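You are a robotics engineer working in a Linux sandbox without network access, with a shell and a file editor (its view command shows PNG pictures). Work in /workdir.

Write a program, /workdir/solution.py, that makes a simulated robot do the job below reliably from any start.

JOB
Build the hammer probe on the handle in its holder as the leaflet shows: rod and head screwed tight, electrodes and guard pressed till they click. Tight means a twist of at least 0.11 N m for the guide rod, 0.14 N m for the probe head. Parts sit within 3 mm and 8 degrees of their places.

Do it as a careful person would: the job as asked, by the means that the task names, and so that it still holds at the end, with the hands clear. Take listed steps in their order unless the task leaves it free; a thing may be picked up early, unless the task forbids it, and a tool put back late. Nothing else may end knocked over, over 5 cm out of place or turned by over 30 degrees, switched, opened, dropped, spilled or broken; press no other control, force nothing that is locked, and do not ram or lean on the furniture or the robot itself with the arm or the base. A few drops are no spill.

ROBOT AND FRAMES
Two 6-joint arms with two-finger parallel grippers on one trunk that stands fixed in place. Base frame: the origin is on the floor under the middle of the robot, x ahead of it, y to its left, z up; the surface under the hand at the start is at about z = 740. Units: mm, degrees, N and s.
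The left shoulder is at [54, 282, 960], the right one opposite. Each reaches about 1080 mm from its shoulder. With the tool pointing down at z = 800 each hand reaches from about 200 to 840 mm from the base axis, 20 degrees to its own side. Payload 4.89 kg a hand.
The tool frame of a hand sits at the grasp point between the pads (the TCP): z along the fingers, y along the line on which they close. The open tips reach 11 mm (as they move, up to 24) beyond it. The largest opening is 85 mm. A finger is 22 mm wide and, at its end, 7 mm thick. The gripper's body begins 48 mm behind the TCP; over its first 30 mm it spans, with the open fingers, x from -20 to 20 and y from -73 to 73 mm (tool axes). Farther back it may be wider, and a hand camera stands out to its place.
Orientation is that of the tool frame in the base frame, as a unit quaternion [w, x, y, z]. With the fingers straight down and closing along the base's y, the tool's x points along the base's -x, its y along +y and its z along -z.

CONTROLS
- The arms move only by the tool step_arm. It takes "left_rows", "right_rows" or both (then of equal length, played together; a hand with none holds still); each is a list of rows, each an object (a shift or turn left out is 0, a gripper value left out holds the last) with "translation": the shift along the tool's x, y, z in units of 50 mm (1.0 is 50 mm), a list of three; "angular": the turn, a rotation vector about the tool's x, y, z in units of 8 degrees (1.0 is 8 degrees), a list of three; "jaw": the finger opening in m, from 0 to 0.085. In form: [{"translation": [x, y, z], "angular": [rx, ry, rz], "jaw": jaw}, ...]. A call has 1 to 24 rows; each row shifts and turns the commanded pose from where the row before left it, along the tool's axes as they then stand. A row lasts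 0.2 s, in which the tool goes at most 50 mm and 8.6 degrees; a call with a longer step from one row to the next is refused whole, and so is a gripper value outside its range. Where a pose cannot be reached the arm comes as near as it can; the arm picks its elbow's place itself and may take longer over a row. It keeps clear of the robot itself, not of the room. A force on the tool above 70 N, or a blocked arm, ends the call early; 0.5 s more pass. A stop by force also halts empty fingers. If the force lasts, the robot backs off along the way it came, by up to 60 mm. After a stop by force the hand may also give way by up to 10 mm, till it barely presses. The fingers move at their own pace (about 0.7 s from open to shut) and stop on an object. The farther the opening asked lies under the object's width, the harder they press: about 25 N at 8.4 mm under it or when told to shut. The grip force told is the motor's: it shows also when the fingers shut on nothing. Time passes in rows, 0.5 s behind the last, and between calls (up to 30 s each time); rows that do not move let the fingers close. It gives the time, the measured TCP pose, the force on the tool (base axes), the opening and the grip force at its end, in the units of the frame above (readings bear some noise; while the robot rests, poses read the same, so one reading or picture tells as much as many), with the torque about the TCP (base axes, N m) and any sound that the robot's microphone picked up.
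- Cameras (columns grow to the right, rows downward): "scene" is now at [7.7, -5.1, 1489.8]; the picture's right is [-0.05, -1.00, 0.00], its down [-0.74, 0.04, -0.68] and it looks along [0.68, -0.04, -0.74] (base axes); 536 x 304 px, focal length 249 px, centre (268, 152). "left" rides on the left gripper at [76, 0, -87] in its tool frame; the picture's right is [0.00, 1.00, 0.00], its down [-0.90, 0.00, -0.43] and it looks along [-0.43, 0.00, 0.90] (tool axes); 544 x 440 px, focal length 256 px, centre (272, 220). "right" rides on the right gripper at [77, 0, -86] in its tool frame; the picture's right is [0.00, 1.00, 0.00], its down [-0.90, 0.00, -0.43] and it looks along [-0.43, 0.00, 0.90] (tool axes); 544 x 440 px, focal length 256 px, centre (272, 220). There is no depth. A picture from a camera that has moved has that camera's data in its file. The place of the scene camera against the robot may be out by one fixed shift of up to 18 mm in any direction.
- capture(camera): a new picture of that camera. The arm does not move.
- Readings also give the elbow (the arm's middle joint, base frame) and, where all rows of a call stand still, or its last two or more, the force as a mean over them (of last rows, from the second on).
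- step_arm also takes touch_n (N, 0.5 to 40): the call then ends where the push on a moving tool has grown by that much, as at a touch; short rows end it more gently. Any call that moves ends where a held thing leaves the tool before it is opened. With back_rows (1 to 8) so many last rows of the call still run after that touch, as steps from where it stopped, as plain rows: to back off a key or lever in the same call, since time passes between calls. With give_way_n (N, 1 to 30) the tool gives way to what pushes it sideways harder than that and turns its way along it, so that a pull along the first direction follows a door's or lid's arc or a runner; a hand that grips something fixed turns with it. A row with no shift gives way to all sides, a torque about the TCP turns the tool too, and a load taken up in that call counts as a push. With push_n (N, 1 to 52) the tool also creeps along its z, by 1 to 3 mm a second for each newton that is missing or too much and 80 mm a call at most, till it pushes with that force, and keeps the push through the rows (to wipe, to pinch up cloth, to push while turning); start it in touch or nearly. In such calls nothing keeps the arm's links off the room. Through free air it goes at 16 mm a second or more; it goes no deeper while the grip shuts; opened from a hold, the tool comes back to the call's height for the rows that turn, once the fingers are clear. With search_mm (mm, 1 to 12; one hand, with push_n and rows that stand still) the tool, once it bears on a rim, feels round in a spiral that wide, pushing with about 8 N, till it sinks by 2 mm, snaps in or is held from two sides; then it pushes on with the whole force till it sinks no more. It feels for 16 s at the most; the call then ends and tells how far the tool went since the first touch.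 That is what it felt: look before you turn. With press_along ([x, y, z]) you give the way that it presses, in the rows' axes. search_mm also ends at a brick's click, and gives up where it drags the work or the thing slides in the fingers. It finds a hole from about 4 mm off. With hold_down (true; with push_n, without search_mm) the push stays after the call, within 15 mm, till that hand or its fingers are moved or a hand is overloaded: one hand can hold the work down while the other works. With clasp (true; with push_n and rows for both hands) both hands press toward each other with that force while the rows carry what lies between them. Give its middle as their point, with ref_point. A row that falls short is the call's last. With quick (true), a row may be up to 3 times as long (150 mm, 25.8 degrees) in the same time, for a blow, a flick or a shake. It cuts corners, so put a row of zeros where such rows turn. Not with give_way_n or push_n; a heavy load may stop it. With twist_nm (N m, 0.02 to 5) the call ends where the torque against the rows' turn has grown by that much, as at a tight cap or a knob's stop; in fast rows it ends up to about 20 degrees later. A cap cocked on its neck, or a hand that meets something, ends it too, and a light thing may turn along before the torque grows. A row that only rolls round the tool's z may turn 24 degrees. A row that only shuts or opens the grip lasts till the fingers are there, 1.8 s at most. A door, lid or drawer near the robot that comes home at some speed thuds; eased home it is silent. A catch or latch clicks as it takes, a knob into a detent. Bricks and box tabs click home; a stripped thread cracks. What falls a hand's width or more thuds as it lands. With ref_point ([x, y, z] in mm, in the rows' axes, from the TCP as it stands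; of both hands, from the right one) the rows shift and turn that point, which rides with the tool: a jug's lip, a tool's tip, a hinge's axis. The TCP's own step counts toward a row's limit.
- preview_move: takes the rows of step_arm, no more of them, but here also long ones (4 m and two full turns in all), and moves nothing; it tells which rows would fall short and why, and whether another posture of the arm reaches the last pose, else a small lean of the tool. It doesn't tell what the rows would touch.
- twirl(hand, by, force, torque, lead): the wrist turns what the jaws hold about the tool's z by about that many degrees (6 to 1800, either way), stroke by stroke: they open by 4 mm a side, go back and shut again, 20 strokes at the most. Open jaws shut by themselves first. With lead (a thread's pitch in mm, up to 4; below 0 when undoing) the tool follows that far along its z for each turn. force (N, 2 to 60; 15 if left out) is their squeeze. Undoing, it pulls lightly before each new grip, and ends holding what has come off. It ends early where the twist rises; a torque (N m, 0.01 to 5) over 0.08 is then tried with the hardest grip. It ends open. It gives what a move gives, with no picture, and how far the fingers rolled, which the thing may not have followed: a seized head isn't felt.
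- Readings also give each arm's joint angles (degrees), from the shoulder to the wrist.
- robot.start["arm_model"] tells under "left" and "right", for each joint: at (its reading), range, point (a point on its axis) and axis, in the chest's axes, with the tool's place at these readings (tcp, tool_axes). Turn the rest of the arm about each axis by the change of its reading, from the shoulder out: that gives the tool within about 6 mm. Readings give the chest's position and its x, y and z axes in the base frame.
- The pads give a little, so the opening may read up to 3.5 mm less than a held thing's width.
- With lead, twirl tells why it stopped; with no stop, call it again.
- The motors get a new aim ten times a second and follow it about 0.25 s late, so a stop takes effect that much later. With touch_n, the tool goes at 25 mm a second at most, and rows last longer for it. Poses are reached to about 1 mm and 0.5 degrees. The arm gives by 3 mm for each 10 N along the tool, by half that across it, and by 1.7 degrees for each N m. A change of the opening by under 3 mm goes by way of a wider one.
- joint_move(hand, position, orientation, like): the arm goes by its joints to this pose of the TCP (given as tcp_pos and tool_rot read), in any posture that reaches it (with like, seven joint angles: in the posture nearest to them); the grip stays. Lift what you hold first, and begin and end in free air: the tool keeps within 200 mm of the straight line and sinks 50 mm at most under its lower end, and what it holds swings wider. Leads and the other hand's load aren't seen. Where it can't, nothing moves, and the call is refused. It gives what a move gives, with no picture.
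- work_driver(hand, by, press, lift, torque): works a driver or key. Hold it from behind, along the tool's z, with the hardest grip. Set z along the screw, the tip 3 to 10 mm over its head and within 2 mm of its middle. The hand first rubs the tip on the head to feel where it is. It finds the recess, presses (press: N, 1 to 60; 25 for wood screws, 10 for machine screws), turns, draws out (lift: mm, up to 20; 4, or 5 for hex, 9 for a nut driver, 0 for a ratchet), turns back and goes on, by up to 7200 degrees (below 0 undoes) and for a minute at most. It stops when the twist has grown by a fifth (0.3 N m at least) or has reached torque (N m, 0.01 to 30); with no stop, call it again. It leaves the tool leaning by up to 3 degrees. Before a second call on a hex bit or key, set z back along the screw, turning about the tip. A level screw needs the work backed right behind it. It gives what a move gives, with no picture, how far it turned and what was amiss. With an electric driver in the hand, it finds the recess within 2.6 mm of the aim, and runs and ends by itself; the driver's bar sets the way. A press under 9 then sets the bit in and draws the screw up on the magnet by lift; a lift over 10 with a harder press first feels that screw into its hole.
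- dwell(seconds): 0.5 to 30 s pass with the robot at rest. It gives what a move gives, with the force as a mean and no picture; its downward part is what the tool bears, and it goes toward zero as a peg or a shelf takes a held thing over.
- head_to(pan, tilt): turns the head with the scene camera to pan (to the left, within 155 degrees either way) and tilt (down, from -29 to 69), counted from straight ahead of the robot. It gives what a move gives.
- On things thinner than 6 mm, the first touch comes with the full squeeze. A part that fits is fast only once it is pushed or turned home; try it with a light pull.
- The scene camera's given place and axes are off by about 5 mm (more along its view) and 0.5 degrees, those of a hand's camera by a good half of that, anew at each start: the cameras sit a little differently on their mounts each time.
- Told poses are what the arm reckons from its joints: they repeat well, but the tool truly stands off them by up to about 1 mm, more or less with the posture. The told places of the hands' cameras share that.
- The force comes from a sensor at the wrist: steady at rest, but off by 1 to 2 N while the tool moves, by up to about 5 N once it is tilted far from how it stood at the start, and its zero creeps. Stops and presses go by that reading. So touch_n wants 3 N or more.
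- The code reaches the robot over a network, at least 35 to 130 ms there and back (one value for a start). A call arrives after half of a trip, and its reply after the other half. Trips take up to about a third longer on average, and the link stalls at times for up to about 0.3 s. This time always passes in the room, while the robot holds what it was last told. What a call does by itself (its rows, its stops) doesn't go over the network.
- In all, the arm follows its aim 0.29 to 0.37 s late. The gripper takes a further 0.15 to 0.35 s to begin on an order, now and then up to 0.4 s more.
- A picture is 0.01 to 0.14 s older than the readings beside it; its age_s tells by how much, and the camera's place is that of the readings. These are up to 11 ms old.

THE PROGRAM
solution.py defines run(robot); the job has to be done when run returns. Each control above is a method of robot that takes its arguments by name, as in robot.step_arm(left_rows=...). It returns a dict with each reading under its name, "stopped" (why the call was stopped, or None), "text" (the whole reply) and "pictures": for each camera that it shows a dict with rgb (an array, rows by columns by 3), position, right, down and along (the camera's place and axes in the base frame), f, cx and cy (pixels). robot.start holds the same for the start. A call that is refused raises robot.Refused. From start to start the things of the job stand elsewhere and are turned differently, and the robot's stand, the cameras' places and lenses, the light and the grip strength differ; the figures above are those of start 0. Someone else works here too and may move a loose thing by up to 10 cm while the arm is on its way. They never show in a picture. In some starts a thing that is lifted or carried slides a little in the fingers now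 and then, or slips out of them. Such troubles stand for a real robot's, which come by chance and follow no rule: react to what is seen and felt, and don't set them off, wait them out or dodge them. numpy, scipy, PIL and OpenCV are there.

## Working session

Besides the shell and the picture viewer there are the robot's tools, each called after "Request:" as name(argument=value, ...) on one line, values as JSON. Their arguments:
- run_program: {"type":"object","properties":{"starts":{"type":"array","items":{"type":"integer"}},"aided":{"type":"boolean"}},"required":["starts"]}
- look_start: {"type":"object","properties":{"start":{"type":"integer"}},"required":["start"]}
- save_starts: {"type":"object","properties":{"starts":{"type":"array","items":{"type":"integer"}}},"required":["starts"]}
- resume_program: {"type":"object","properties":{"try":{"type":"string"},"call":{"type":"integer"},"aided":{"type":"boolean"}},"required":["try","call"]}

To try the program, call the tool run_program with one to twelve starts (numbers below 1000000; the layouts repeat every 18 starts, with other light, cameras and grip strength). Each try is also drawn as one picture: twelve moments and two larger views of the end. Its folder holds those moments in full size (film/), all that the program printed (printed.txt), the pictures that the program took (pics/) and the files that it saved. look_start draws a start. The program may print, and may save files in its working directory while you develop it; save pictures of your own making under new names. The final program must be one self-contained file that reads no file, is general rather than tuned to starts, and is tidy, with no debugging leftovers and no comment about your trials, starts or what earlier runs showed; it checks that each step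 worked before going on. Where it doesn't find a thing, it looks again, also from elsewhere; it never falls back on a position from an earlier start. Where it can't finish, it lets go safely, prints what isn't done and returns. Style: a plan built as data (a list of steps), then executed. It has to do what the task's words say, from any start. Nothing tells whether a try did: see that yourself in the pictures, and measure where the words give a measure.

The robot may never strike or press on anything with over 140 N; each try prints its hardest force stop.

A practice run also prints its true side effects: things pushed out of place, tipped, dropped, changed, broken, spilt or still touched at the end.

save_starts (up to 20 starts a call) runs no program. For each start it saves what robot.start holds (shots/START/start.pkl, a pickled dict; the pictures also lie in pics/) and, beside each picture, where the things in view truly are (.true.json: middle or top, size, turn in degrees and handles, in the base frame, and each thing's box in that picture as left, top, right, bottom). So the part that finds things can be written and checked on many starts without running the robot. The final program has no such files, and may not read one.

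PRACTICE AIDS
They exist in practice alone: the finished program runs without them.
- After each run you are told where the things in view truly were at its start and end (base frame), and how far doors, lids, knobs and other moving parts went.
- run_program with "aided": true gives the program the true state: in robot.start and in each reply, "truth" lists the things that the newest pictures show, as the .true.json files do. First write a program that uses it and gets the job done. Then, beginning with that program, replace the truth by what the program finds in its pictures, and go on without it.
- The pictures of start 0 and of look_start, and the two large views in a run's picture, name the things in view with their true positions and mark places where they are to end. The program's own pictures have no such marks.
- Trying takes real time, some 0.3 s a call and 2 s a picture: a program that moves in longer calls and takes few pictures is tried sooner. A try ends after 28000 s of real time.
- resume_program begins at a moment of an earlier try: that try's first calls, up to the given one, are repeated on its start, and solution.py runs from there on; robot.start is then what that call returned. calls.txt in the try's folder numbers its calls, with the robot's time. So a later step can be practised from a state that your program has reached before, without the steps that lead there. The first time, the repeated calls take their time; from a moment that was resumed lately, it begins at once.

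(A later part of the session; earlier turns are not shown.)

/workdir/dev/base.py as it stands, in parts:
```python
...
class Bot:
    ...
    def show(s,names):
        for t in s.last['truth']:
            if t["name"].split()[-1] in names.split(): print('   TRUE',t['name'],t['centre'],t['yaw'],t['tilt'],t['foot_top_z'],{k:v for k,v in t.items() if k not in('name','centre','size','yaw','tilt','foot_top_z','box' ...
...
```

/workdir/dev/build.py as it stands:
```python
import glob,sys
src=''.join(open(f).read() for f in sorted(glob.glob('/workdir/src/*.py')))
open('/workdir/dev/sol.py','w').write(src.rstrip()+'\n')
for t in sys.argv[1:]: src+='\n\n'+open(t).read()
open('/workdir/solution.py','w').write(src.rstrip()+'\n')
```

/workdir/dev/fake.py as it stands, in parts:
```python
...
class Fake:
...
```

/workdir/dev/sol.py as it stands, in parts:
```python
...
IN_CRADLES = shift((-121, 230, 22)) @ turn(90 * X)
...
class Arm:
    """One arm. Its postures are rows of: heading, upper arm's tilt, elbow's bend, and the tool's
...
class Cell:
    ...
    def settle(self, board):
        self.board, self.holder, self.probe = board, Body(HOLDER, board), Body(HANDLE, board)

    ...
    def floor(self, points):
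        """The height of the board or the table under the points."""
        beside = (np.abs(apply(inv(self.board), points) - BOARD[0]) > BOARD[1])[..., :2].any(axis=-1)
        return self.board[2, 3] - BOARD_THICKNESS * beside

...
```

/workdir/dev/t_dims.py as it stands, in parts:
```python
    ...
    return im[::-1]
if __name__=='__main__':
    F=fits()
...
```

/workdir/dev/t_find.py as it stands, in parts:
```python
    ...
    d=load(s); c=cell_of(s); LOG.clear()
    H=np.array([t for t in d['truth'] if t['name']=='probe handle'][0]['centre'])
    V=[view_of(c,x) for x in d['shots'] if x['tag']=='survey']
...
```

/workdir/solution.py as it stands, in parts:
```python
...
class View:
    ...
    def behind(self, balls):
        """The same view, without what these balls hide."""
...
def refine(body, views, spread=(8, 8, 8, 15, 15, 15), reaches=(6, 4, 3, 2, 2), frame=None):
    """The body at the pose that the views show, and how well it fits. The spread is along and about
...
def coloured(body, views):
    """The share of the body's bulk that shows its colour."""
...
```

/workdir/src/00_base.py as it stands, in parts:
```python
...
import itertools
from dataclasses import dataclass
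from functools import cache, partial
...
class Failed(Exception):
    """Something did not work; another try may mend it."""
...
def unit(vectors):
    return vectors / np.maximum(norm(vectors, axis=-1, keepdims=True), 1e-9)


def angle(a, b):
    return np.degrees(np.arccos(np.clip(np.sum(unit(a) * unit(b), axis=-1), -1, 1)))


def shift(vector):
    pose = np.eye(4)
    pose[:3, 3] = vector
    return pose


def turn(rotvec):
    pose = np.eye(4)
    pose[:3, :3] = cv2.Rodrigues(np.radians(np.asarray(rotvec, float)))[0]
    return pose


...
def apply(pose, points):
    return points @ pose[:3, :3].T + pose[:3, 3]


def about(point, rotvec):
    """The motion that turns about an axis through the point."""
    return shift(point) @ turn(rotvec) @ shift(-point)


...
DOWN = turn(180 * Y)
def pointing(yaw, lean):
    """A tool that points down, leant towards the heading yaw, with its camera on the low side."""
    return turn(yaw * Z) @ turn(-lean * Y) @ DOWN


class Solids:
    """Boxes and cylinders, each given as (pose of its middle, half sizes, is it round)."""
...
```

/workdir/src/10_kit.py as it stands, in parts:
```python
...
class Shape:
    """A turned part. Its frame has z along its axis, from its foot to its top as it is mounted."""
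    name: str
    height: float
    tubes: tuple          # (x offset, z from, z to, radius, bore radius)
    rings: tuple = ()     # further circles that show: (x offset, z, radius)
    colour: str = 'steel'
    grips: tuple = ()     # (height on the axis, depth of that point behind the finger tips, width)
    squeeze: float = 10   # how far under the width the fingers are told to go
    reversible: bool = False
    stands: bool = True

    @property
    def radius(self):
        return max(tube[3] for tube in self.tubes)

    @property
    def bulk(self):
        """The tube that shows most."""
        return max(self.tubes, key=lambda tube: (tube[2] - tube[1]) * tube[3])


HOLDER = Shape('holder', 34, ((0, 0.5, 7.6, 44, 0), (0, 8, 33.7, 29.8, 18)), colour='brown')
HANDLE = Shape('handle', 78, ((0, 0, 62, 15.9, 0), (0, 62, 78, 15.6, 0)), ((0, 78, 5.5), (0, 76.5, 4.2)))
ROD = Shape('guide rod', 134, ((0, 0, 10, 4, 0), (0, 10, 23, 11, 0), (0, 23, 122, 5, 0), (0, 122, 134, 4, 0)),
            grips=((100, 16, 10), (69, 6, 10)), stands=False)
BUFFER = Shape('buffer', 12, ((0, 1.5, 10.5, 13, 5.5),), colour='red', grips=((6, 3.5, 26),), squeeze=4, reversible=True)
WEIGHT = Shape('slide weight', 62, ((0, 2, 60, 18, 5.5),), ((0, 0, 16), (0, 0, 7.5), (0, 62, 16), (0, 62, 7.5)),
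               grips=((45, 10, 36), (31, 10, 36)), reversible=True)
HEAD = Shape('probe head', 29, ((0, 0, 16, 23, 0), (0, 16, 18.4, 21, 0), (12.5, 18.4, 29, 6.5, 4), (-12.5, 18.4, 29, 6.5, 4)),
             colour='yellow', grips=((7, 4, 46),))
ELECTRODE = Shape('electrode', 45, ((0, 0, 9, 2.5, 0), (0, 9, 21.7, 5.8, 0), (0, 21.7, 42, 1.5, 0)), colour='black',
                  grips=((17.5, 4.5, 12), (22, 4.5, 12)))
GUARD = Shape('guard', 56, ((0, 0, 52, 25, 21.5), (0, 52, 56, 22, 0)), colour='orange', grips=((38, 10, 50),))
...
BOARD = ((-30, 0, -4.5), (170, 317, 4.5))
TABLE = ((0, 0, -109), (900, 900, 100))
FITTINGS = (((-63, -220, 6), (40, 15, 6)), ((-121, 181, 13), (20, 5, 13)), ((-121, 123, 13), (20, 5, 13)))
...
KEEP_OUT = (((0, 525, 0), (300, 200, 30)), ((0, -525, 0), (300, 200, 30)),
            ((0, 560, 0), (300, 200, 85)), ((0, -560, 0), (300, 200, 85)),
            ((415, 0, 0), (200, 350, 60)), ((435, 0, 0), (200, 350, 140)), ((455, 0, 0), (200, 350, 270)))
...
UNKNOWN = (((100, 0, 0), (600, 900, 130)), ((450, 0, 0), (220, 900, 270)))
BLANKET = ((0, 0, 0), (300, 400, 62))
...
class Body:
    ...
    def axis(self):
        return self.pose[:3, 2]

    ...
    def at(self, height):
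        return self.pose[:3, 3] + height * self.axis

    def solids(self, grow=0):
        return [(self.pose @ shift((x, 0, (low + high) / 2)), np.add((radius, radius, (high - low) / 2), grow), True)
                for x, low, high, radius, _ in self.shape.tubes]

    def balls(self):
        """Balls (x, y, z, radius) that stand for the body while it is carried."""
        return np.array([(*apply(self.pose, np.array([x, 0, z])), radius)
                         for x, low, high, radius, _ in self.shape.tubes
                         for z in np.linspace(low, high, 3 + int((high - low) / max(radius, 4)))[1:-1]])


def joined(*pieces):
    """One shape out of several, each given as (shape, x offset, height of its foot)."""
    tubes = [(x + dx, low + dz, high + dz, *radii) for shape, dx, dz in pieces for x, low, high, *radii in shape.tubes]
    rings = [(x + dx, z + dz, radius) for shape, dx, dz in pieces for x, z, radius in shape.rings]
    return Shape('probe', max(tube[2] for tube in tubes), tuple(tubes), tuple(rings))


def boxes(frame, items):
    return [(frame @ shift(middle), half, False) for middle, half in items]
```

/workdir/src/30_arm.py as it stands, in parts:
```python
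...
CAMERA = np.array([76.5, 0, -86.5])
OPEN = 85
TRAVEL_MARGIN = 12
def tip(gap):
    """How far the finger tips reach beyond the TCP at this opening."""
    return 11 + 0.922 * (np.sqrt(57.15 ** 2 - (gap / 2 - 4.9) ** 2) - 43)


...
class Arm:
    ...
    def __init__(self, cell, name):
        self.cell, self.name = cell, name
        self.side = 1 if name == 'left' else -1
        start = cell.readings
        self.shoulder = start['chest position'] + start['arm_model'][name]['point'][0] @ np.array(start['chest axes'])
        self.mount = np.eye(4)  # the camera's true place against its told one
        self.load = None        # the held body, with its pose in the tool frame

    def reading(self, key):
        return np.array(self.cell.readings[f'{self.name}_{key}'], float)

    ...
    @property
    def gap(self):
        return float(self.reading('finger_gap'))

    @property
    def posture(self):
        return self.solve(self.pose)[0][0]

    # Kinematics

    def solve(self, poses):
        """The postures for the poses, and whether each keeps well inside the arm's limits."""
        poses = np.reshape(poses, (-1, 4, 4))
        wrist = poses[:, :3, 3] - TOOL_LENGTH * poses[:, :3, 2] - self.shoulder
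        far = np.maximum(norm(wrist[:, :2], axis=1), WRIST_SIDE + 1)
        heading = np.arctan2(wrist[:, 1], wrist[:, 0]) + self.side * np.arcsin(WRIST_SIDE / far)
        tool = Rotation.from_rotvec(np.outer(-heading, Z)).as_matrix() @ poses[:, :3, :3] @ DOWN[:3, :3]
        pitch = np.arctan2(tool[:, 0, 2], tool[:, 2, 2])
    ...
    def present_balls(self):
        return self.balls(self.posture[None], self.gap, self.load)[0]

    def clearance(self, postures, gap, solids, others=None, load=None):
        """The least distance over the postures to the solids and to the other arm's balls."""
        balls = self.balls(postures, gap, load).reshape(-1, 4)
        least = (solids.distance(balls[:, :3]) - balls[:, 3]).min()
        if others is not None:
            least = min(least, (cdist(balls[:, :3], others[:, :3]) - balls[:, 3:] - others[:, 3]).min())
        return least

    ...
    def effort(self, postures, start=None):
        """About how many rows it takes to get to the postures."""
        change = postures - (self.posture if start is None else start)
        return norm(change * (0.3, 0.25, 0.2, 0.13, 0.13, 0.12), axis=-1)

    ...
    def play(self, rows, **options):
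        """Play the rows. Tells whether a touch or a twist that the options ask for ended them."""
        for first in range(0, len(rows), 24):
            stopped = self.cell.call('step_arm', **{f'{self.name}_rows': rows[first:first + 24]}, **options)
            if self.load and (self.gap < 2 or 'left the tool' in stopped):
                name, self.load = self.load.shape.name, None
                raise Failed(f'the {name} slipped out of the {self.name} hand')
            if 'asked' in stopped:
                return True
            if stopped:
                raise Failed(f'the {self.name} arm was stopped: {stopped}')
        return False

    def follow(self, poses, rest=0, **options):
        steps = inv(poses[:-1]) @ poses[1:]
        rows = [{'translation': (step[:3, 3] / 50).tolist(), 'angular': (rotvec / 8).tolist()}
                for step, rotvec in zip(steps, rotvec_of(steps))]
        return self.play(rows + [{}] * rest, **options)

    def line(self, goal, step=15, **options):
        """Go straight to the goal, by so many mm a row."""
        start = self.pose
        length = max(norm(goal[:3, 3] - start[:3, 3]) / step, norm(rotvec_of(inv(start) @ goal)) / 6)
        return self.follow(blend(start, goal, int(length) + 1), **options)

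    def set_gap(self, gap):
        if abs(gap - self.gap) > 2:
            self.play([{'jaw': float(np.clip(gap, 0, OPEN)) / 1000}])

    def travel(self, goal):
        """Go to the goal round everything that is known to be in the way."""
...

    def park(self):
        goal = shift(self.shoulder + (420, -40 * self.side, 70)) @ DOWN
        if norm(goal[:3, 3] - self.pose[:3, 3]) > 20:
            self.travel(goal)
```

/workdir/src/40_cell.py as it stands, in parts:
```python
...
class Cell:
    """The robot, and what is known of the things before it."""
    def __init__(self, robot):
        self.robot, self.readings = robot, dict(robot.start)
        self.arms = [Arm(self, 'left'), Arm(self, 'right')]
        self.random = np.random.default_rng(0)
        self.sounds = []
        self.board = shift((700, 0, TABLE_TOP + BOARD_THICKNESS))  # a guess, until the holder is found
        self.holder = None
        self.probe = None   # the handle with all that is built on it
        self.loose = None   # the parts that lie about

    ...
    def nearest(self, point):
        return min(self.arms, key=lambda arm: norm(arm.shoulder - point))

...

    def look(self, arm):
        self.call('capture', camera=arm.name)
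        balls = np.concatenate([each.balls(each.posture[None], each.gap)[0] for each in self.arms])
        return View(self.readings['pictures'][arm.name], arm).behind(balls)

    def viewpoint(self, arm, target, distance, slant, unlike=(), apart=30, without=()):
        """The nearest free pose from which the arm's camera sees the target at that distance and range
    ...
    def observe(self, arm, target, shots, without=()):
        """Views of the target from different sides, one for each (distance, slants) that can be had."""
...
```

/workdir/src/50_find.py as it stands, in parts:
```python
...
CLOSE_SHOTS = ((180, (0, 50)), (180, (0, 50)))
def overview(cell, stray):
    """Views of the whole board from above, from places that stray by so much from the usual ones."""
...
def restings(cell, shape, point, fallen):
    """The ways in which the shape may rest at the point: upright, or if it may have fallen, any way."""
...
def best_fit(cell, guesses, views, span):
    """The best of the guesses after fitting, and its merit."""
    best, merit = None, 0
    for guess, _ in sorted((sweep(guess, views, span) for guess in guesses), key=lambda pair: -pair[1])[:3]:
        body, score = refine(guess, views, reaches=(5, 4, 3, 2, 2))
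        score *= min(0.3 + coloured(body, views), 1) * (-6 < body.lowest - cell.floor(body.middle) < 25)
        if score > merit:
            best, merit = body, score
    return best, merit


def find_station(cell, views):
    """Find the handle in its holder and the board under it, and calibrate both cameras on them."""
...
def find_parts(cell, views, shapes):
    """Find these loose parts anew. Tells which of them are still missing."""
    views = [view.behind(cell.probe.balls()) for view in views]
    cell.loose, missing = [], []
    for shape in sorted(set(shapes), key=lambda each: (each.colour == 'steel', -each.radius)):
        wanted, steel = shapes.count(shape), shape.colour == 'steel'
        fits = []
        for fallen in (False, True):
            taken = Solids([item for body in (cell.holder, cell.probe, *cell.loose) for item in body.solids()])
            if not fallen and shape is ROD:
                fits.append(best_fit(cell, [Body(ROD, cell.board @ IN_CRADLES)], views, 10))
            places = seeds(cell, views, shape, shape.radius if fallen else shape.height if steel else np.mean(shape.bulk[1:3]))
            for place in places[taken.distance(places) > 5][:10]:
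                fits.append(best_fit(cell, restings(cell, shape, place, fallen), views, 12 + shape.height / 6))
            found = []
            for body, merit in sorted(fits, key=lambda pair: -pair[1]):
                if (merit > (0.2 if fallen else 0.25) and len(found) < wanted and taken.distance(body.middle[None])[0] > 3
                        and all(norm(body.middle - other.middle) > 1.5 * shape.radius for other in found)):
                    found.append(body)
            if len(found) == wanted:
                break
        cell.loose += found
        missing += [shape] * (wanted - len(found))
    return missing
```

```bash
cd /workdir && python - <<'E'
p='src/50_find.py'; s=open(p).read()
s=s.replace("min(0.3 + coloured(body, views), 1)","min(0.4 + coloured(body, views), 1)")
s=s.replace('''            taken = Solids([item for body in (cell.holder, cell.probe, *cell.loose) for item in body.solids()])
''','''            taken = Solids([item for body in (cell.holder, cell.probe, *cell.loose) for item in body.solids()])
''')
s=s.replace("(0.2 if fallen else 0.25)","(0.21 if fallen else 0.25)")
s+='''def survey(cell, shapes):
    """Find the loose parts, from other places if some do not show. The first of them has to be found."""
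    for stray in (25, 70, 110):
        cell.loose = None
        views = overview(cell, stray)
        if cell.probe is None:
            find_station(cell, views)
        missing = find_parts(cell, views, shapes)
        if not missing:
            return
    if all(body.shape is not shapes[0] for body in cell.loose):
        raise Failed(f'the {shapes[0].name} is nowhere to be seen')


def inspect(cell, part):
    """Take a close look at a loose part, which may lie any way, and correct its pose."""
    views = cell.observe(cell.nearest(part.middle), part.middle, CLOSE_SHOTS, without=[part])
    views = [view.behind(cell.probe.balls()) for view in views]
    found, merit = best_fit(cell, [part, *restings(cell, part.shape, part.middle, True)], views, 8)
    if merit < 0.17:
        raise Failed(f'the {part.shape.name} is not where it was')
    flipped = part.shape.reversible and found.axis[2] < 0
    part.pose = found.pose @ about(part.shape.height / 2 * Z, 180 * X * flipped)
    return views


def confirm(part, views):
    """Check that the newest view still shows the part in its place, and correct its pose by all views."""
    seen, score = refine(part, views[-1:], (3, 3, 3, 3, 3, 3), (7, 4, 3, 2))
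    if score < 0.12 or norm(seen.middle - part.middle) > 5:
        raise Failed(f'the {part.shape.name} has moved')
    part.pose = refine(part, views, (2, 2, 2, 3, 3, 3), (3, 2, 2))[0].pose


'''
open(p,'w').write(s)
E
cat > src/60_grip.py <<'E'
# --------------------------------------------------------------------------------- handling things

BACK, LIFT = 75, 80  # how far before a grasp the hand lines up, and how high it lifts
LEANS = (0, *(sign * lean for lean in (12, 24, 36, 48, 60, 75, 90, 105, 135) for sign in (1, -1)), 180)
SPINS = np.array([turn(spin * Z) for spin in range(0, 360, 15)])


@dataclass(eq=False)
class Grasp:
    """A way for an arm to hold a shape, but for its spin about the shape's axis."""
    arm: Arm
    shape: Shape
    height: float   # of the point on the shape's axis that lies between the pads
    depth: float    # of that point behind the finger tips
    width: float
    lean: float = 0    # of the tool against the axis; at 0 it comes from the top
    offset: float = 0  # of the point from the pads' middle
    play: float = 9    # between the shape and each open finger

    @property
    def opening(self):
        return self.width + 2 * self.play

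    @property
    def hold(self):
        """The tool's pose in the shape's frame."""
        return shift(self.height * Z) @ pointing(0, self.lean) @ shift((-self.offset, 0, self.depth - tip(self.width)))

    @property
    def load(self):
        return Body(self.shape, inv(self.hold))

    def fits(self, tool, solids, without, others):
        """Whether the open hand can come to this pose among the solids, and shut there among those without the shape."""
        way = np.array([tool @ shift(-back * Z) for back in (0, 8, 20, 40)])
        return (self.arm.fits(way[:1], self.width, without, 1.2, others) and self.arm.fits(way, self.opening, solids, 1.2, others)
                and self.arm.fits(tool @ shift(-BACK * Z), self.opening, solids, TRAVEL_MARGIN, others))

    def approach(self, tool):
        self.arm.set_gap(self.opening)
        self.arm.travel(tool @ shift(-BACK * Z))

    def advance(self, tool):
        self.arm.line(tool @ shift(-40 * Z))
        if self.arm.line(tool, 5, touch_n=7, rest=1):
            raise Failed(f'the {self.arm.name} hand met something on its way to the {self.shape.name}')

    def shut(self, squeeze=None):
        self.arm.set_gap(self.width - (squeeze or self.shape.squeeze))
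        if not -3 < self.arm.gap - self.width < 2.5:
            raise Failed(f'the {self.arm.name} hand did not get hold of the {self.shape.name}')


def grasps(arm, shape, leans=LEANS):
    """All ways to hold the shape, each with a penalty for being less firm than the best."""
    for rank, grip in enumerate(shape.grips):
        for lean, play in itertools.product(leans, (9, 4)):
            for offset in (0, 6 * np.sign(lean)) if lean % 90 else (0,):
                penalty = 10 * rank + 0.4 * abs(lean) + 10 * bool(lean % 90) + 2 * abs(offset) + 4 * (9 - play)
                yield Grasp(arm, shape, *grip, lean, offset, play), penalty


def choose_pick(cell, part, uses):
    """The best grasp and tool pose to pick the part up with, for the first of the uses that any is good for."""
    solids, without = cell.solids(), cell.solids([part])
    choices = []
    for arm in cell.arms:
        for grasp, penalty in grasps(arm, part.shape):
            tools = part.pose @ SPINS @ grasp.hold
            postures, reached = arm.solve(tools)
            tilts = angle(tools[:, :3, 2], -Z)
            costs = penalty + 0.6 * tilts + 0.3 * arm.effort(postures) + 12 * (arm is not cell.nearest(part.middle))
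            choices += [(costs[k], grasp, tools[k]) for k in np.flatnonzero(reached & (tilts < 80))]
    choices.sort(key=lambda choice: choice[0])
    others = {arm: cell.other(arm).parked_balls() for arm in cell.arms}

    @cache
    def fits(index):
        _, grasp, tool = choices[index]
        lifted = np.array([shift(up * Z) @ tool for up in (15, 35, LIFT)])
        return (grasp.fits(tool, solids, without, others[grasp.arm]) and grasp.arm.fits(lifted, grasp.width, without, 1.2)
                and grasp.arm.fits(lifted[-1], grasp.width, without, TRAVEL_MARGIN, others[grasp.arm], grasp.load))

    for use in map(cache, uses):
        for index, (_, grasp, tool) in enumerate(choices):
            if fits(index) and use(grasp):
                return grasp, tool
    raise Failed(f'neither hand can get at the {part.shape.name}')


def take(cell, grasp, tool, part, views):
    """Shut the hand on the part, watching that it is still there."""
    arm, hold = grasp.arm, inv(part.pose) @ tool
    for move in (grasp.approach, grasp.advance):
        move(part.pose @ hold)
        views = [*views, cell.look(arm)]
        confirm(part, views)
    miss = (inv(arm.pose) @ part.pose @ hold)[:3, 3]
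    grasp.shut()
    arm.load, arm.grasp = Body(part.shape, shift(miss * (X + Z)) @ inv(hold)), grasp


def pick(cell, part, uses):
    views = inspect(cell, part)
    grasp, tool = choose_pick(cell, part, uses)
    arm = grasp.arm
    cell.other(arm).park()
    take(cell, grasp, tool, part, views)
    cell.loose.remove(part)
    arm.line(shift(15 * Z) @ arm.pose, 5)
    arm.line(shift((LIFT - 15) * Z) @ arm.pose)
    return arm


def let_go(arm, way):
    """Open the hand and draw it away."""
    arm.load = None
    arm.set_gap(arm.grasp.opening)
    arm.line(shift(way) @ arm.pose, 12)


def setting(cell, grasp, load, tilts=(0,)):
    """A tool pose in which the load rests on a free spot of the board, at the first of the tilts that has one."""
    arm, solids, others = grasp.arm, cell.solids(), cell.other(grasp.arm).parked_balls()
    spots = apply(cell.board, np.array([(x, y, 0) for x in range(-150, 1, 25) for y in range(-250, 251, 25)]))
    room = Solids(cell.things()).distance(spots + 10 * Z)
    costs = norm(spots - cell.board[:3, 3] + 100 * X, axis=1) / 6 - np.minimum(room, 70)
    for tilt, spot in itertools.product(tilts, spots[np.argsort(costs)[:12]]):
        rest = Body(load.shape, turn(tilt * Y) @ shift(-load.shape.height / 2 * Z))
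        tools = shift(spot - rest.lowest * Z) @ SPINS @ rest.pose @ (SPINS[::6] if tilt else SPINS[:1])[:, None] @ inv(load.pose)
        tools = tools.reshape(-1, 4, 4)
        postures, reached = arm.solve(tools)
        tools = tools[reached & (tools[:, 2, 2] < -0.2)][np.argsort(arm.effort(postures)[reached & (tools[:, 2, 2] < -0.2)])]
        for tool in tools:
            if (grasp.fits(tool, solids, solids, others)
                    and arm.fits(shift(LIFT * Z) @ tool, grasp.width, solids, TRAVEL_MARGIN, others, load)):
                return tool
    return None


def set_down(cell, arm, tool):
    cell.other(arm).park()
    arm.travel(shift(LIFT * Z) @ tool)
    arm.line(shift(14 * Z) @ tool)
    arm.line(shift(-2 * Z) @ tool, 2, touch_n=4)
    cell.loose = cell.loose and [*cell.loose, arm.held] or [arm.held]
    let_go(arm, -BACK * tool[:3, 2])


def meeting(cell, giving, load, wanted):
    """Tool poses for the giver and the taker, and the taker's grasp, to pass the load from hand to hand."""
    giver, taker = giving.arm, cell.other(giving.arm)
    taking, solids = Grasp(taker, load.shape, *load.shape.grips[0]), cell.solids()
    if not wanted(taking):
        return None
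    place = shift((np.mean([arm.shoulder[0] for arm in cell.arms]) + 480, 0, cell.board[2, 3] + 210))
    for tilt, heading in itertools.product((45, 65, 30), (90, 125, 55)):
        frame = place @ turn(heading * taker.side * Z) @ turn(tilt * Y) @ shift(-load.shape.height / 2 * Z)
        gives, takes = frame @ SPINS[::2] @ inv(load.pose), frame @ SPINS[::2] @ taking.hold
        for give in sorted(gives, key=lambda tool: tool[2, 2]):
            away = np.array([give @ shift(-back * Z) for back in (0, 15, 40, BACK)])
            if giver.fits(away, giving.opening, solids, TRAVEL_MARGIN) and giver.fits(give, giving.width, solids, TRAVEL_MARGIN, load=load):
                postures = giver.solve(away)[0]
                others = np.vstack([*giver.balls(postures, giving.opening), *giver.balls(postures[:1], giving.width)])
                for k in np.argsort(taker.effort(taker.solve(takes)[0])):
                    if taking.fits(takes[k], solids, solids, others):
                        return give, inv(give) @ takes[k], taking
    return None


def hand_over(cell, giver, wanted):
    """Pass the load to the other hand, which takes it from the top."""
    plan = meeting(cell, giver.grasp, giver.load, wanted)
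    if plan is None:
        raise Failed(f'the {giver.load.shape.name} cannot be turned the right way up')
    give, relative, taking = plan
    taker, hold = taking.arm, inv(giver.load.pose) @ relative
    taker.park()
    giver.travel(give)
    taking.approach(giver.held.pose @ hold)
    views = [cell.look(giver), cell.look(taker)]
    giver.sight_load(views)
    take(cell, taking, giver.held.pose @ hold, giver.held, views)
    let_go(giver, -BACK * give[:3, 2])
    giver.park()
    return taker


E
cat > src/70_mount.py <<'E'
# ------------------------------------------------------------------------------ mounting the parts

HOVER = 30       # how far over the probe's top a part is brought
PITCH = 1.5      # of both threads
ROLL_END = 160   # how far the wrist rolls either way
RETRIES = ((0, 0), (0, 0), (1.5, 0), (-1.5, 0), (0, 1.5), (0, -1.5))  # where a part is tried, off its aim


@dataclass(frozen=True)
class Step:
    """One step of the leaflet. Heights are those of the part's foot over the handle's foot."""
    text: str
    shape: Shape
    fasten: Callable
    entry: float        # where it would meet a rim, if it were off its place
    start: float        # where it comes to rest before it is fastened
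    seat: float         # where it ends
    side: float = 0     # how far it sits beside the probe's axis
    twist: float = 0    # the torque to screw it to
    collar: tuple = ()  # a thicker grip for that torque

    def place(self, cell, height=None):
        return cell.probe.pose @ shift((self.side, 0, self.seat if height is None else height))

    def height_of(self, cell, body):
        return apply(inv(cell.probe.pose), body.at(0))[2]


def mounting(cell, step, grasp, load):
    """The spin about its axis at which the load can be brought onto the probe, and the height at which
    the hand has to let go of it. None, if it cannot be mounted as it is held."""
    arm, solids, others = grasp.arm, cell.solids(grow=0), cell.other(grasp.arm).parked_balls()
    if step.twist and angle(load.axis, -Z) > 8 or angle(load.axis, -Z) > 115:
        return None
    postures, reached = arm.solve(step.place(cell) @ SPINS @ inv(load.pose))
    costs = np.abs(postures[:, 5] - ROLL_END) if step.twist else arm.effort(postures)
    lows = np.arange(step.seat, step.entry - 15, 6) if step.fasten is slide else [step.seat]
    for low, spin in itertools.product(lows, SPINS[reached][np.argsort(costs[reached])]):
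        heights = np.linspace(low - 2 * (step.fasten is slide), cell.probe.shape.height + HOVER, 5)
        tools = np.array([step.place(cell, height) @ spin @ inv(load.pose) for height in heights])
        if all(arm.fits(tools, gap, solids, 1.2, others) for gap in (grasp.width, grasp.opening)):
            return spin, low
    return None


def fetch(cell, step):
    """Get the part into a hand that can mount it. If it cannot be picked up that way, it is set down
    upright in between, or passed from hand to hand."""
    def mounts(grasp):
        return mounting(cell, step, grasp, grasp.load) is not None

    def stands(grasp):
        return step.shape.stands and abs(grasp.lean) < 70 and setting(cell, grasp, grasp.load) is not None

    def passes(grasp):
        return abs(grasp.lean) >= 90 and meeting(cell, grasp, grasp.load, mounts) is not None

    for _ in range(4):
        arm = cell.carrier()
        if arm is None:
            parts = [part for part in cell.loose if part.shape is step.shape]
            arm = pick(cell, parts[cell.setbacks % len(parts)], (mounts, stands, passes))
        if mounting(cell, step, arm.grasp, arm.load):
            return arm
        tool = setting(cell, arm.grasp, arm.load) if step.shape.stands else None
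        if tool is None:
            hand_over(cell, arm, mounts)
        else:
            set_down(cell, arm, tool)
    raise Failed(f'the {step.shape.name} cannot be held the right way')


def sight_probe(cell, views, spread=(2, 2, 0.7, 1, 1, 3)):
    """Correct the pose of the probe, which can rock and turn in its holder."""
    views = [view.behind(cell.holder.balls()) for view in views]
    probe, score = refine(cell.probe, views, spread, (7, 5, 3, 2, 2), frame=cell.probe.pose)
    if score < 0.12:
        raise Failed('the probe is not to be seen in its holder')
    cell.probe = probe


def watch(cell, arm, target):
    """Bring the other hand's camera to look at the target from the side that the arm's own camera judges least well."""
    other, own = cell.other(arm), (apply(arm.pose, CAMERA) - target) * (X + Y)
    unlike = [target + sign * unit(own) + 0.4 * Z for sign in (1, -1)]
    for distance, apart in ((190, 60), (230, 60), (200, 35), (270, 20)):
        pose = cell.viewpoint(other, target, distance, (55, 85), unlike, apart, [cell.probe])
        if pose is not None:
            return other.travel(pose)


def hold_handle(cell, arm, step, spin):
    """Let the other hand hold the handle, out of the way of the arm as it turns the part."""
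    holder, solids, without = cell.other(arm), cell.solids(), cell.solids([cell.probe])
    postures = arm.solve(step.place(cell) @ SPINS[::2] @ spin @ inv(arm.load.pose) if arm.load else arm.pose)[0]
    others = arm.balls(postures, arm.grasp.opening).reshape(-1, 4)
    choices = []
    for lean, play in itertools.product((50, 42, 58, 35, -50), (11, 5)):
        grasp = Grasp(holder, HANDLE, *HANDLE.grips[0], lean, play=play)
        tools = cell.probe.pose @ SPINS @ grasp.hold
        costs = angle(tools[:, :3, 2] * (X + Y), (0.15, -holder.side, 0)) + abs(lean - 50) + 4 * (11 - play)
        choices += [(cost + cell.random.uniform(0, 25 * cell.setbacks), grasp, tool) for cost, tool in zip(costs, tools)]
    for _, grasp, tool in sorted(choices, key=lambda choice: choice[0]):
        if grasp.fits(tool, solids, without, others):
            grasp.approach(tool)
            grasp.advance(tool)
            grasp.shut()
            holder.grasp = grasp
            return
    raise Failed('there is no room to hold the handle')


def bring_on(cell, arm, step):
    """Put the held part onto the probe, aiming by both hands' cameras, until it is as deep as it should be."""
    spin, low = mounting(cell, step, arm.grasp, arm.load)
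    other = cell.other(arm)

    def tool(height, miss=(0, 0)):
        return step.place(cell, height) @ shift((*miss, 0)) @ spin @ inv(arm.load.pose)

    other.park()
    arm.travel(tool(cell.probe.shape.height + HOVER))
    if step.twist:
        hold_handle(cell, arm, step, spin)
    else:
        watch(cell, arm, step.place(cell, step.entry)[:3, 3])
    for miss in RETRIES:
        for height in (cell.probe.shape.height + HOVER, step.entry + 12):
            arm.line(tool(height), 8, rest=1)
            views = [cell.look(each) for each in cell.arms]
            arm.sight_load([view.behind(cell.probe.balls()) for view in views])
            sight_probe(cell, [view.behind(arm.held.balls()) for view in views])
        if step.fasten is slide:
            other.park()
        arm.line(tool(step.entry + 6, miss), 3)
        goal = max(low, step.start) - 1.5
        if not arm.line(tool(max(goal, step.entry - 20), miss), 2, touch_n=4) and goal < step.entry - 20:
            arm.line(tool(goal, miss), 4, touch_n=5)
        if step.height_of(cell, arm.held) < min(step.entry - 3.5, goal + 12) or step.entry - step.start < 3:
            if step.fasten(cell, arm, step):
                return
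        arm.line(shift(5 * Z) @ arm.pose, 3)
    raise Failed(f'the {step.shape.name} does not go on')


def slide(cell, arm, step):
    """Let a part that is threaded on the rod slide home."""
    let_go(arm, (cell.probe.shape.height + HOVER - step.height_of(cell, arm.held)) * cell.probe.axis)
    return True


def press(cell, arm, step):
    """Press a part home till it clicks. Tells whether it did."""
    for force in (8, 14, 20):
        if 'snap' not in cell.sounds:
            arm.line(shift(-5 * cell.probe.axis) @ arm.pose, 1, touch_n=force / 2)
    if 'snap' not in cell.sounds:
        return False
    let_go(arm, (step.shape.height + 10) * cell.probe.axis)
    return True


def swing(cell, arm, degrees, **options):
    """Turn the hand about the probe's axis, the way that tightens."""
    middle = apply(arm.pose, arm.grasp.load.at(arm.grasp.height))
    turns = np.linspace(0, -degrees, 2 + int(abs(degrees) / 8))
    return arm.follow(np.array([about(middle, each * cell.probe.axis) @ arm.pose for each in turns]), **options)


def roll(arm, end, lead=0, **options):
    """Roll the wrist to that angle, following a thread of that lead."""
    degrees = arm.posture[5] - end
    count = int(abs(degrees) / 24) + 1
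    row = {'angular': [0, 0, degrees / count / 8], 'translation': [0, 0, lead * degrees / count / 360 / 50]}
    return arm.play([row] * count, **options)


def twist_on(cell, arm):
    """The torque about the probe's axis that the arm's hand feels."""
    arm.play([{}] * 3)
    lever = arm.pose[:3, 3] - apply(arm.pose, arm.grasp.load.at(arm.grasp.height))
    return (arm.reading('ft_torque') + np.cross(lever / 1000, arm.reading('ft_force'))) @ cell.probe.axis


def screw(cell, arm, step):
    """Start the thread and run the part down it, then tighten it. Tells whether the thread took."""
    grasp, other = arm.grasp, cell.other(arm)
    swing(cell, arm, arm.posture[5] + ROLL_END, push_n=4)
    arm.line(shift(2 * cell.probe.axis) @ arm.pose, 1, rest=3)
    slack = arm.reading('ft_force')
    arm.line(shift(3 * cell.probe.axis) @ arm.pose, 1, rest=3)
    if (slack - arm.reading('ft_force')) @ cell.probe.axis < 2.5:
        arm.line(shift(8 * cell.probe.axis) @ arm.pose, 3)
        roll(arm, ROLL_END)
        return False
    arm.line(shift(-3.5 * cell.probe.axis) @ arm.pose, 2)
    turns = (step.start - step.seat) / PITCH + 0.5
    arm.load = None
    for _ in range(int(turns * 180 / ROLL_END)):
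        arm.set_gap(grasp.width + 10)
        roll(arm, ROLL_END)
        grasp.shut()
        if roll(arm, -ROLL_END, PITCH, twist_nm=0.1):
            break
    if step.collar:
        let_go(arm, (step.shape.height - grasp.height + 40) * cell.probe.axis)
    tighten(cell, arm, step)
    let_go(other, -BACK * other.pose[:3, 2])
    return True


def tighten(cell, arm, step):
    """Turn the part in small steps, by its collar if it has one, until the hand feels the step's torque."""
    part = Body(step.shape, step.place(cell))
    cell.loose.append(part)
    grasp, tool, span = choose_tightening(cell, arm, step, part) if step.collar else (arm.grasp, None, 100)
    if step.collar:
        grasp.approach(tool)
        grasp.advance(tool)
    cell.loose.remove(part)
    arm.grasp, turned = grasp, 0
    for _ in range(6):
        arm.set_gap(grasp.opening)
        if step.collar:
            swing(cell, arm, -turned)
        else:
            roll(arm, max(arm.posture[5], span - ROLL_END))
        zero, turned, torque = twist_on(cell, arm), 0, 0
        grasp.shut(14)
        while turned < span and torque < step.twist:
            more = 3 if torque > step.twist / 2 else 8
            swing(cell, arm, more)
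            turned, torque = turned + more, twist_on(cell, arm) - zero
        if torque >= step.twist:
            return let_go(arm, -BACK * arm.pose[:3, 2])
    raise Failed(f'the {step.shape.name} does not get tight')


def choose_tightening(cell, arm, step, part):
    """A grasp on the collar from the side, with the tool's pose and how far it can swing from there."""
    solids, without, others = cell.solids(grow=0), cell.solids([part], grow=0), cell.other(arm).present_balls()
    best = 0, None, None
    for lean in (50, 42, 58, 35):
        grasp = Grasp(arm, step.shape, *step.collar, lean)
        tools = part.pose @ SPINS @ grasp.hold
        free = [grasp.fits(tool, solids, without, others) for tool in tools]
        for k, tool in enumerate(tools):
            span = 15 * (len(list(itertools.takewhile(bool, (free[k - n] for n in range(7))))) - 1)
            if span > best[0]:
                best = span, grasp, tool
        if best[0] >= 60:
            break
    if best[0] < 30:
        raise Failed(f'there is no room to tighten the {step.shape.name}')
    return best[1], best[2], best[0] - 8


E
cat > src/80_plan.py <<'E'
# ---------------------------------------------------------------------------------------- the plan

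PLAN = (
    Step('screw the guide rod into the handle', ROD, screw, 78, 77, 68, twist=0.2, collar=(25, 7.4, 22)),
    Step('slide the first buffer onto the rod', BUFFER, slide, 202, 91, 91),
    Step('slide the weight onto the rod', WEIGHT, slide, 202, 103, 103),
    Step('slide the second buffer onto the rod', BUFFER, slide, 202, 165, 165),
    Step('screw the probe head onto the rod', HEAD, screw, 202, 196, 190, twist=0.22),
    Step('press the first electrode into the head', ELECTRODE, press, 219, 210, 210, side=12.5),
    Step('press the second electrode into the head', ELECTRODE, press, 219, 210, 210, side=-12.5),
    Step('press the guard onto the head', GUARD, press, 255, 206, 206),
)


def examine(cell, step):
    """Look at the probe. Gives the step's part as it sits there, or None if it is not there."""
    target = step.place(cell, step.seat + step.shape.height / 2)[:3, 3]
    bare, grown = cell.probe, joined((cell.probe.shape, 0, 0), (step.shape, step.side, step.seat))
    cell.probe = Body(grown, bare.pose)
    arm = cell.nearest(target)
    cell.other(arm).park()
    views = cell.observe(arm, target, ((200, (35, 60)), (200, (45, 75))), without=[cell.probe])
    if step.shape is HEAD:
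        cell.probe = max((refine(Body(grown, bare.pose @ spin), views, (2, 2, 0.7, 1, 1, 15), frame=bare.pose)
                          for spin in SPINS[:12:2]), key=lambda pair: pair[1])[0]
    sight_probe(cell, views)
    part, score = refine(Body(step.shape, step.place(cell)), views, (1.5, 1.5, 5, 3, 3, 1))
    cell.probe = Body(bare.shape, cell.probe.pose)
    return part if score * min(0.4 + coloured(part, views), 1) > 0.14 else None


def carry_out(cell, step, shapes):
    """Do one step, and see that it is done."""
    if cell.loose is None:
        survey(cell, shapes)
    arm = fetch(cell, step)
    cell.sounds.clear()
    bring_on(cell, arm, step)
    part = examine(cell, step)
    if part is None:
        raise Failed(f'the {step.shape.name} is not on the probe')
    if norm(part.at(0) - step.place(cell)[:3, 3]) > 2.5 or angle(part.axis, cell.probe.axis) > 6:
        raise Failed(f'the {step.shape.name} does not sit in its place')
    cell.probe = Body(joined((cell.probe.shape, 0, 0), (step.shape, step.side, step.seat)), cell.probe.pose)


def stand_back(cell):
    """Free the hands from whatever they are at, and take them out of the way."""
    for arm in sorted(cell.arms, key=lambda each: -each.pose[2, 3]):
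        if arm.load:
            arm.line(shift(max(cell.probe.at(cell.probe.shape.height + HOVER)[2] - arm.held.lowest, 0) * Z) @ arm.pose, 8)
        elif arm.grasp:
            let_go(arm, -BACK * arm.pose[:3, 2])
        arm.park()


def run(robot):
    cell = Cell(robot)
    steps = list(PLAN)
    while steps and cell.setbacks < 6:
        try:
            if cell.setbacks:
                stand_back(cell)
            carry_out(cell, steps[0], [step.shape for step in steps])
            print('Done:', steps.pop(0).text)
            cell.setbacks = 0
        except (Failed, robot.Refused) as trouble:
            print(f'Setback ({steps[0].text}): {trouble}')
            cell.setbacks += 1
            if not cell.carrier():
                cell.loose = None
    stand_back(cell)
    for step in steps:
        print('Not done:', step.text)
E
python - <<'E'
p='/workdir/src/30_arm.py'; s=open(p).read()
s=s.replace('''        self.load = None        # the held body, with its pose in the tool frame
''','''        self.grasp = None       # how the hand is shut on something
        self.load = None        # the carried body, with its pose in the tool frame
        self.home = shift(self.shoulder + (420, -40 * self.side, 70)) @ DOWN
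''')
s=s.replace('''    # Kinematics
''','''    @property
    def held(self):
        return Body(self.load.shape, self.pose @ self.load.pose)

    def sight_load(self, views):
        """Correct where the load sits between the pads, where it can slide and swivel."""
        frame = self.pose @ shift(self.load.at(self.grasp.height))
        seen, score = refine(self.held, views, (2, 0.5, 3, 0.5, 4, 0.5), (7, 5, 3, 2, 2), frame)
        if score > 0.1:
            self.load = Body(seen.shape, inv(self.pose) @ seen.pose)

    # Kinematics
''')
s=s.replace('''    def clearance(''','''    def parked_balls(self):
        return self.balls(self.solve(self.home)[0], OPEN)[0]

    def clearance(''')
s=s.replace("(self.gap < 2 or 'left the tool' in stopped)","(self.gap < self.grasp.width - 3.2 or 'left the tool' in stopped)")
a=s.index("    def park(self):")
s=s[:a]+'''    def park(self):
        if norm(self.home[:3, 3] - self.pose[:3, 3]) > 20:
            self.travel(self.home)


'''
open(p,'w').write(s)
p='/workdir/src/40_cell.py'; s=open(p).read()
s=s.replace('''        self.sounds = []
''','''        self.sounds = []
        self.setbacks = 0   # in the present step
''')
a=s.index("    def solids(self"); b=s.index("    def look(")
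s=s[:a]+'''    def carrier(self):
        return next((arm for arm in self.arms if arm.load), None)

    def things(self, without=(), grow=3):
        """The solids of all that is on the board. The things that stand free are grown by a margin."""
        items = boxes(self.board, [*FITTINGS, *[BLANKET] * (self.loose is None)]) + self.holder.solids()
        for body in (self.probe, *(self.loose or ())):
            if body not in without:
                items += body.solids(grow)
        return items

    def solids(self, without=(), grow=3):
        """All that is in the way."""
        if self.probe is None:
            return Solids(boxes(self.board, UNKNOWN))
        return Solids(boxes(self.board, (TABLE, BOARD, *KEEP_OUT)) + self.things(without, grow))

'''+s[b:]
open(p,'w').write(s)
p='/workdir/src/10_kit.py'; s=open(p).read()
s=s.replace("((0, 78, 5.5), (0, 76.5, 4.2)))","((0, 78, 5.5), (0, 76.5, 4.2)),\n               grips=((53, 7.6, 32),))")
s=s.replace("grips=((6, 3.5, 26),)","grips=((6, 3.5, 26), (8, 3, 26))")
s=s.replace("grips=((7, 4, 46),)","grips=((7, 4, 46), (11, 4, 46))")
open(p,'w').write(s)
p='/workdir/src/00_base.py'; s=open(p).read()
s=s.replace("from dataclasses","from collections.abc import Callable\nfrom dataclasses"); open(p,'w').write(s)
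p='/workdir/src/60_grip.py'; s=open(p).read()
s=s.replace('''    arm.load = None
    arm.set_gap(arm.grasp.opening)
''','''    opening, arm.grasp, arm.load = arm.grasp.opening, None, None
    arm.set_gap(opening)
''')
open(p,'w').write(s)
E
python dev/build.py; wc solution.py
```

```text
 1391  8749 67335 solution.py
```

```bash
cd /workdir && cat > dev/t_plan.py <<'E'
import sys,time,json,traceback,numpy as np
import sol
from sol import *
from fake import Fake
from multiprocessing import Pool
SH={'buffer':BUFFER,'weight':WEIGHT,'head':HEAD,'electrode':ELECTRODE,'guard':GUARD,'rod':ROD}
LOG=[]
def world(cell,T,mod=None):
    H=[t for t in T if t['name']=='probe handle'][0]['centre']; cell.settle(shift((H[0],H[1],749))); L=[]
    for t in T:
        s=SH.get(t['name'].split()[-1])
        if s is None: continue
        R=turn(90*X) if s is ROD else turn(Y*t['tilt']*np.sign(t['centre'][0]-H[0]))@turn(Z*t['yaw'])
        b=Body(s,shift(t['centre'])@R@shift(-Z*s.height/2))
        b.pose=shift(Z*max(0,cell.floor(b.middle)-b.lowest-1.5))@b.pose
        if all(norm(b.middle-o.middle)>8 for o in L): L.append(b)
    for s,n in((ELECTRODE,2),(BUFFER,2)):
        while sum(b.shape is s for b in L)<n: L.append(Body(s,cell.board@shift((-60,-120-40*len(L)%70,0))))
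    if not any(b.shape is ROD for b in L): L.append(Body(ROD,cell.board@IN_CRADLES))
    return L
def patch(mod=None):
    def survey(cell,shapes):
        if cell.probe is None:
            cell.all=world(cell,cell.robot.start['truth'])
            if mod: mod(cell)
            cell.loose=list(cell.all)
        else: raise SystemExit
        for a in cell.arms: a.park()
    sol.survey=survey
    sol.Cell.look=lambda c,a:type('V',(),dict(eye=apply(a.pose,CAMERA),behind=lambda s,b:s))()
    def inspect(cell,part):
        v=cell.observe(cell.nearest(part.middle),part.middle,CLOSE_SHOTS,without=[part])
        if len(v)<2: LOG.append('FEWVIEWS')
        return v
    sol.inspect=inspect; sol.confirm=lambda *a:None; sol.sight_probe=lambda *a:None; sol.Arm.sight_load=lambda *a:None
    def shut(g,squeeze=None):
        g.arm.set_gap(g.width); 
        tag='%s:%s%s%s%s'%(g.shape.name.split()[-1][:3],g.arm.name[0],int(g.lean) or '','o'*bool(g.offset),'n'*(g.play<6))+('@%d'%g.height if g.height!=g.shape.grips[0][0] else '')
        if not LOG or LOG[-1]!=tag: LOG.append(tag)
    sol.Grasp.shut=shut
    def examine(cell,step):
        target = step.place(cell, step.seat + step.shape.height / 2)[:3, 3]
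        bare=cell.probe; cell.probe=Body(joined((cell.probe.shape, 0, 0), (step.shape, step.side, step.seat)),bare.pose); arm=cell.nearest(target); cell.other(arm).park()
        if len(cell.observe(arm, target, ((200, (35, 60)), (200, (45, 75))), without=[cell.probe]))<2: LOG.append('FEWEXAM')
        cell.probe=bare
        if step.shape is HEAD: cell.probe=Body(bare.shape,bare.pose@turn(Z*cell.random.uniform(0,360)*0+Z*hash(str(bare.pose))%360))
        return Body(step.shape,step.place(cell))
    sol.examine=examine
    tw=iter(np.arange(10000)*0.05); sol.twist_on=lambda c,a:next(tw)
    class Snd(list):
        def __contains__(s,x): return True
    ci=sol.Cell.__init__
    def init(c,r): ci(c,r); c.sounds=Snd()
    sol.Cell.__init__=init
    rd=sol.Arm.reading
    sol.Arm.reading=lambda a,k: -Z*rd(a,'tcp_pos')[2]*2 if k=='ft_force' else rd(a,k)
    for n in('set_down','hand_over'):
        def w(*a,f=getattr(sol,n),n=n): LOG.append(n.upper()); return f(*a)
        setattr(sol,n,w)
    ct=sol.choose_tightening
    def ctw(*a): r=ct(*a); LOG.append('span%d'%r[2]); return r
    sol.choose_tightening=ctw
    wt=sol.watch
    def ww(c,a,t):
        p=c.other(a).pose; wt(c,a,t)
        if (p==c.other(a).pose).all(): LOG.append('NOWATCH')
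    sol.watch=ww
    sol.print=lambda *a: a[0].startswith('Done') or LOG.append('\n  !! '+' '.join(a))
def one(s):
    LOG.clear(); r=Fake(s); t=time.process_time()
    try: run(r)
    except SystemExit: pass
    except Exception: LOG.append(traceback.format_exc())
    return '%d sim %d calls %d cpu %d '%(s,r.r['t'],r.calls,time.process_time()-t)+' '.join(LOG)
if __name__=='__main__':
    patch()
    with Pool(2) as p:
        for o in p.imap(one,[int(a) for a in sys.argv[1:]] or range(18)): print(o,flush=True)
E
export OMP_NUM_THREADS=1 OPENBLAS_NUM_THREADS=1; sed -i 's/^PYTHONPATH=/OMP_NUM_THREADS=1 OPENBLAS_NUM_THREADS=1 PYTHONPATH=/' dev/py; dev/py dev/t_plan.py 0 1
```

```text
0 sim 592 calls 290 cpu 8 rod:l90@69 HAND_OVER rod:r han:l50 rod:r span22 rod:r50@25 buf:l wei:l buf:r hea:l han:r50 hea:l ele:l ele:r gua:l24
1 sim 599 calls 287 cpu 9 rod:l90@69 HAND_OVER rod:r han:l50 rod:r span22 rod:r50@25 buf:l wei:l buf:r hea:r han:l50 hea:r FEWVIEWS ele:l ele:r gua:r 
  !! Setback (press the guard onto the head): there is no free way for the left arm
```

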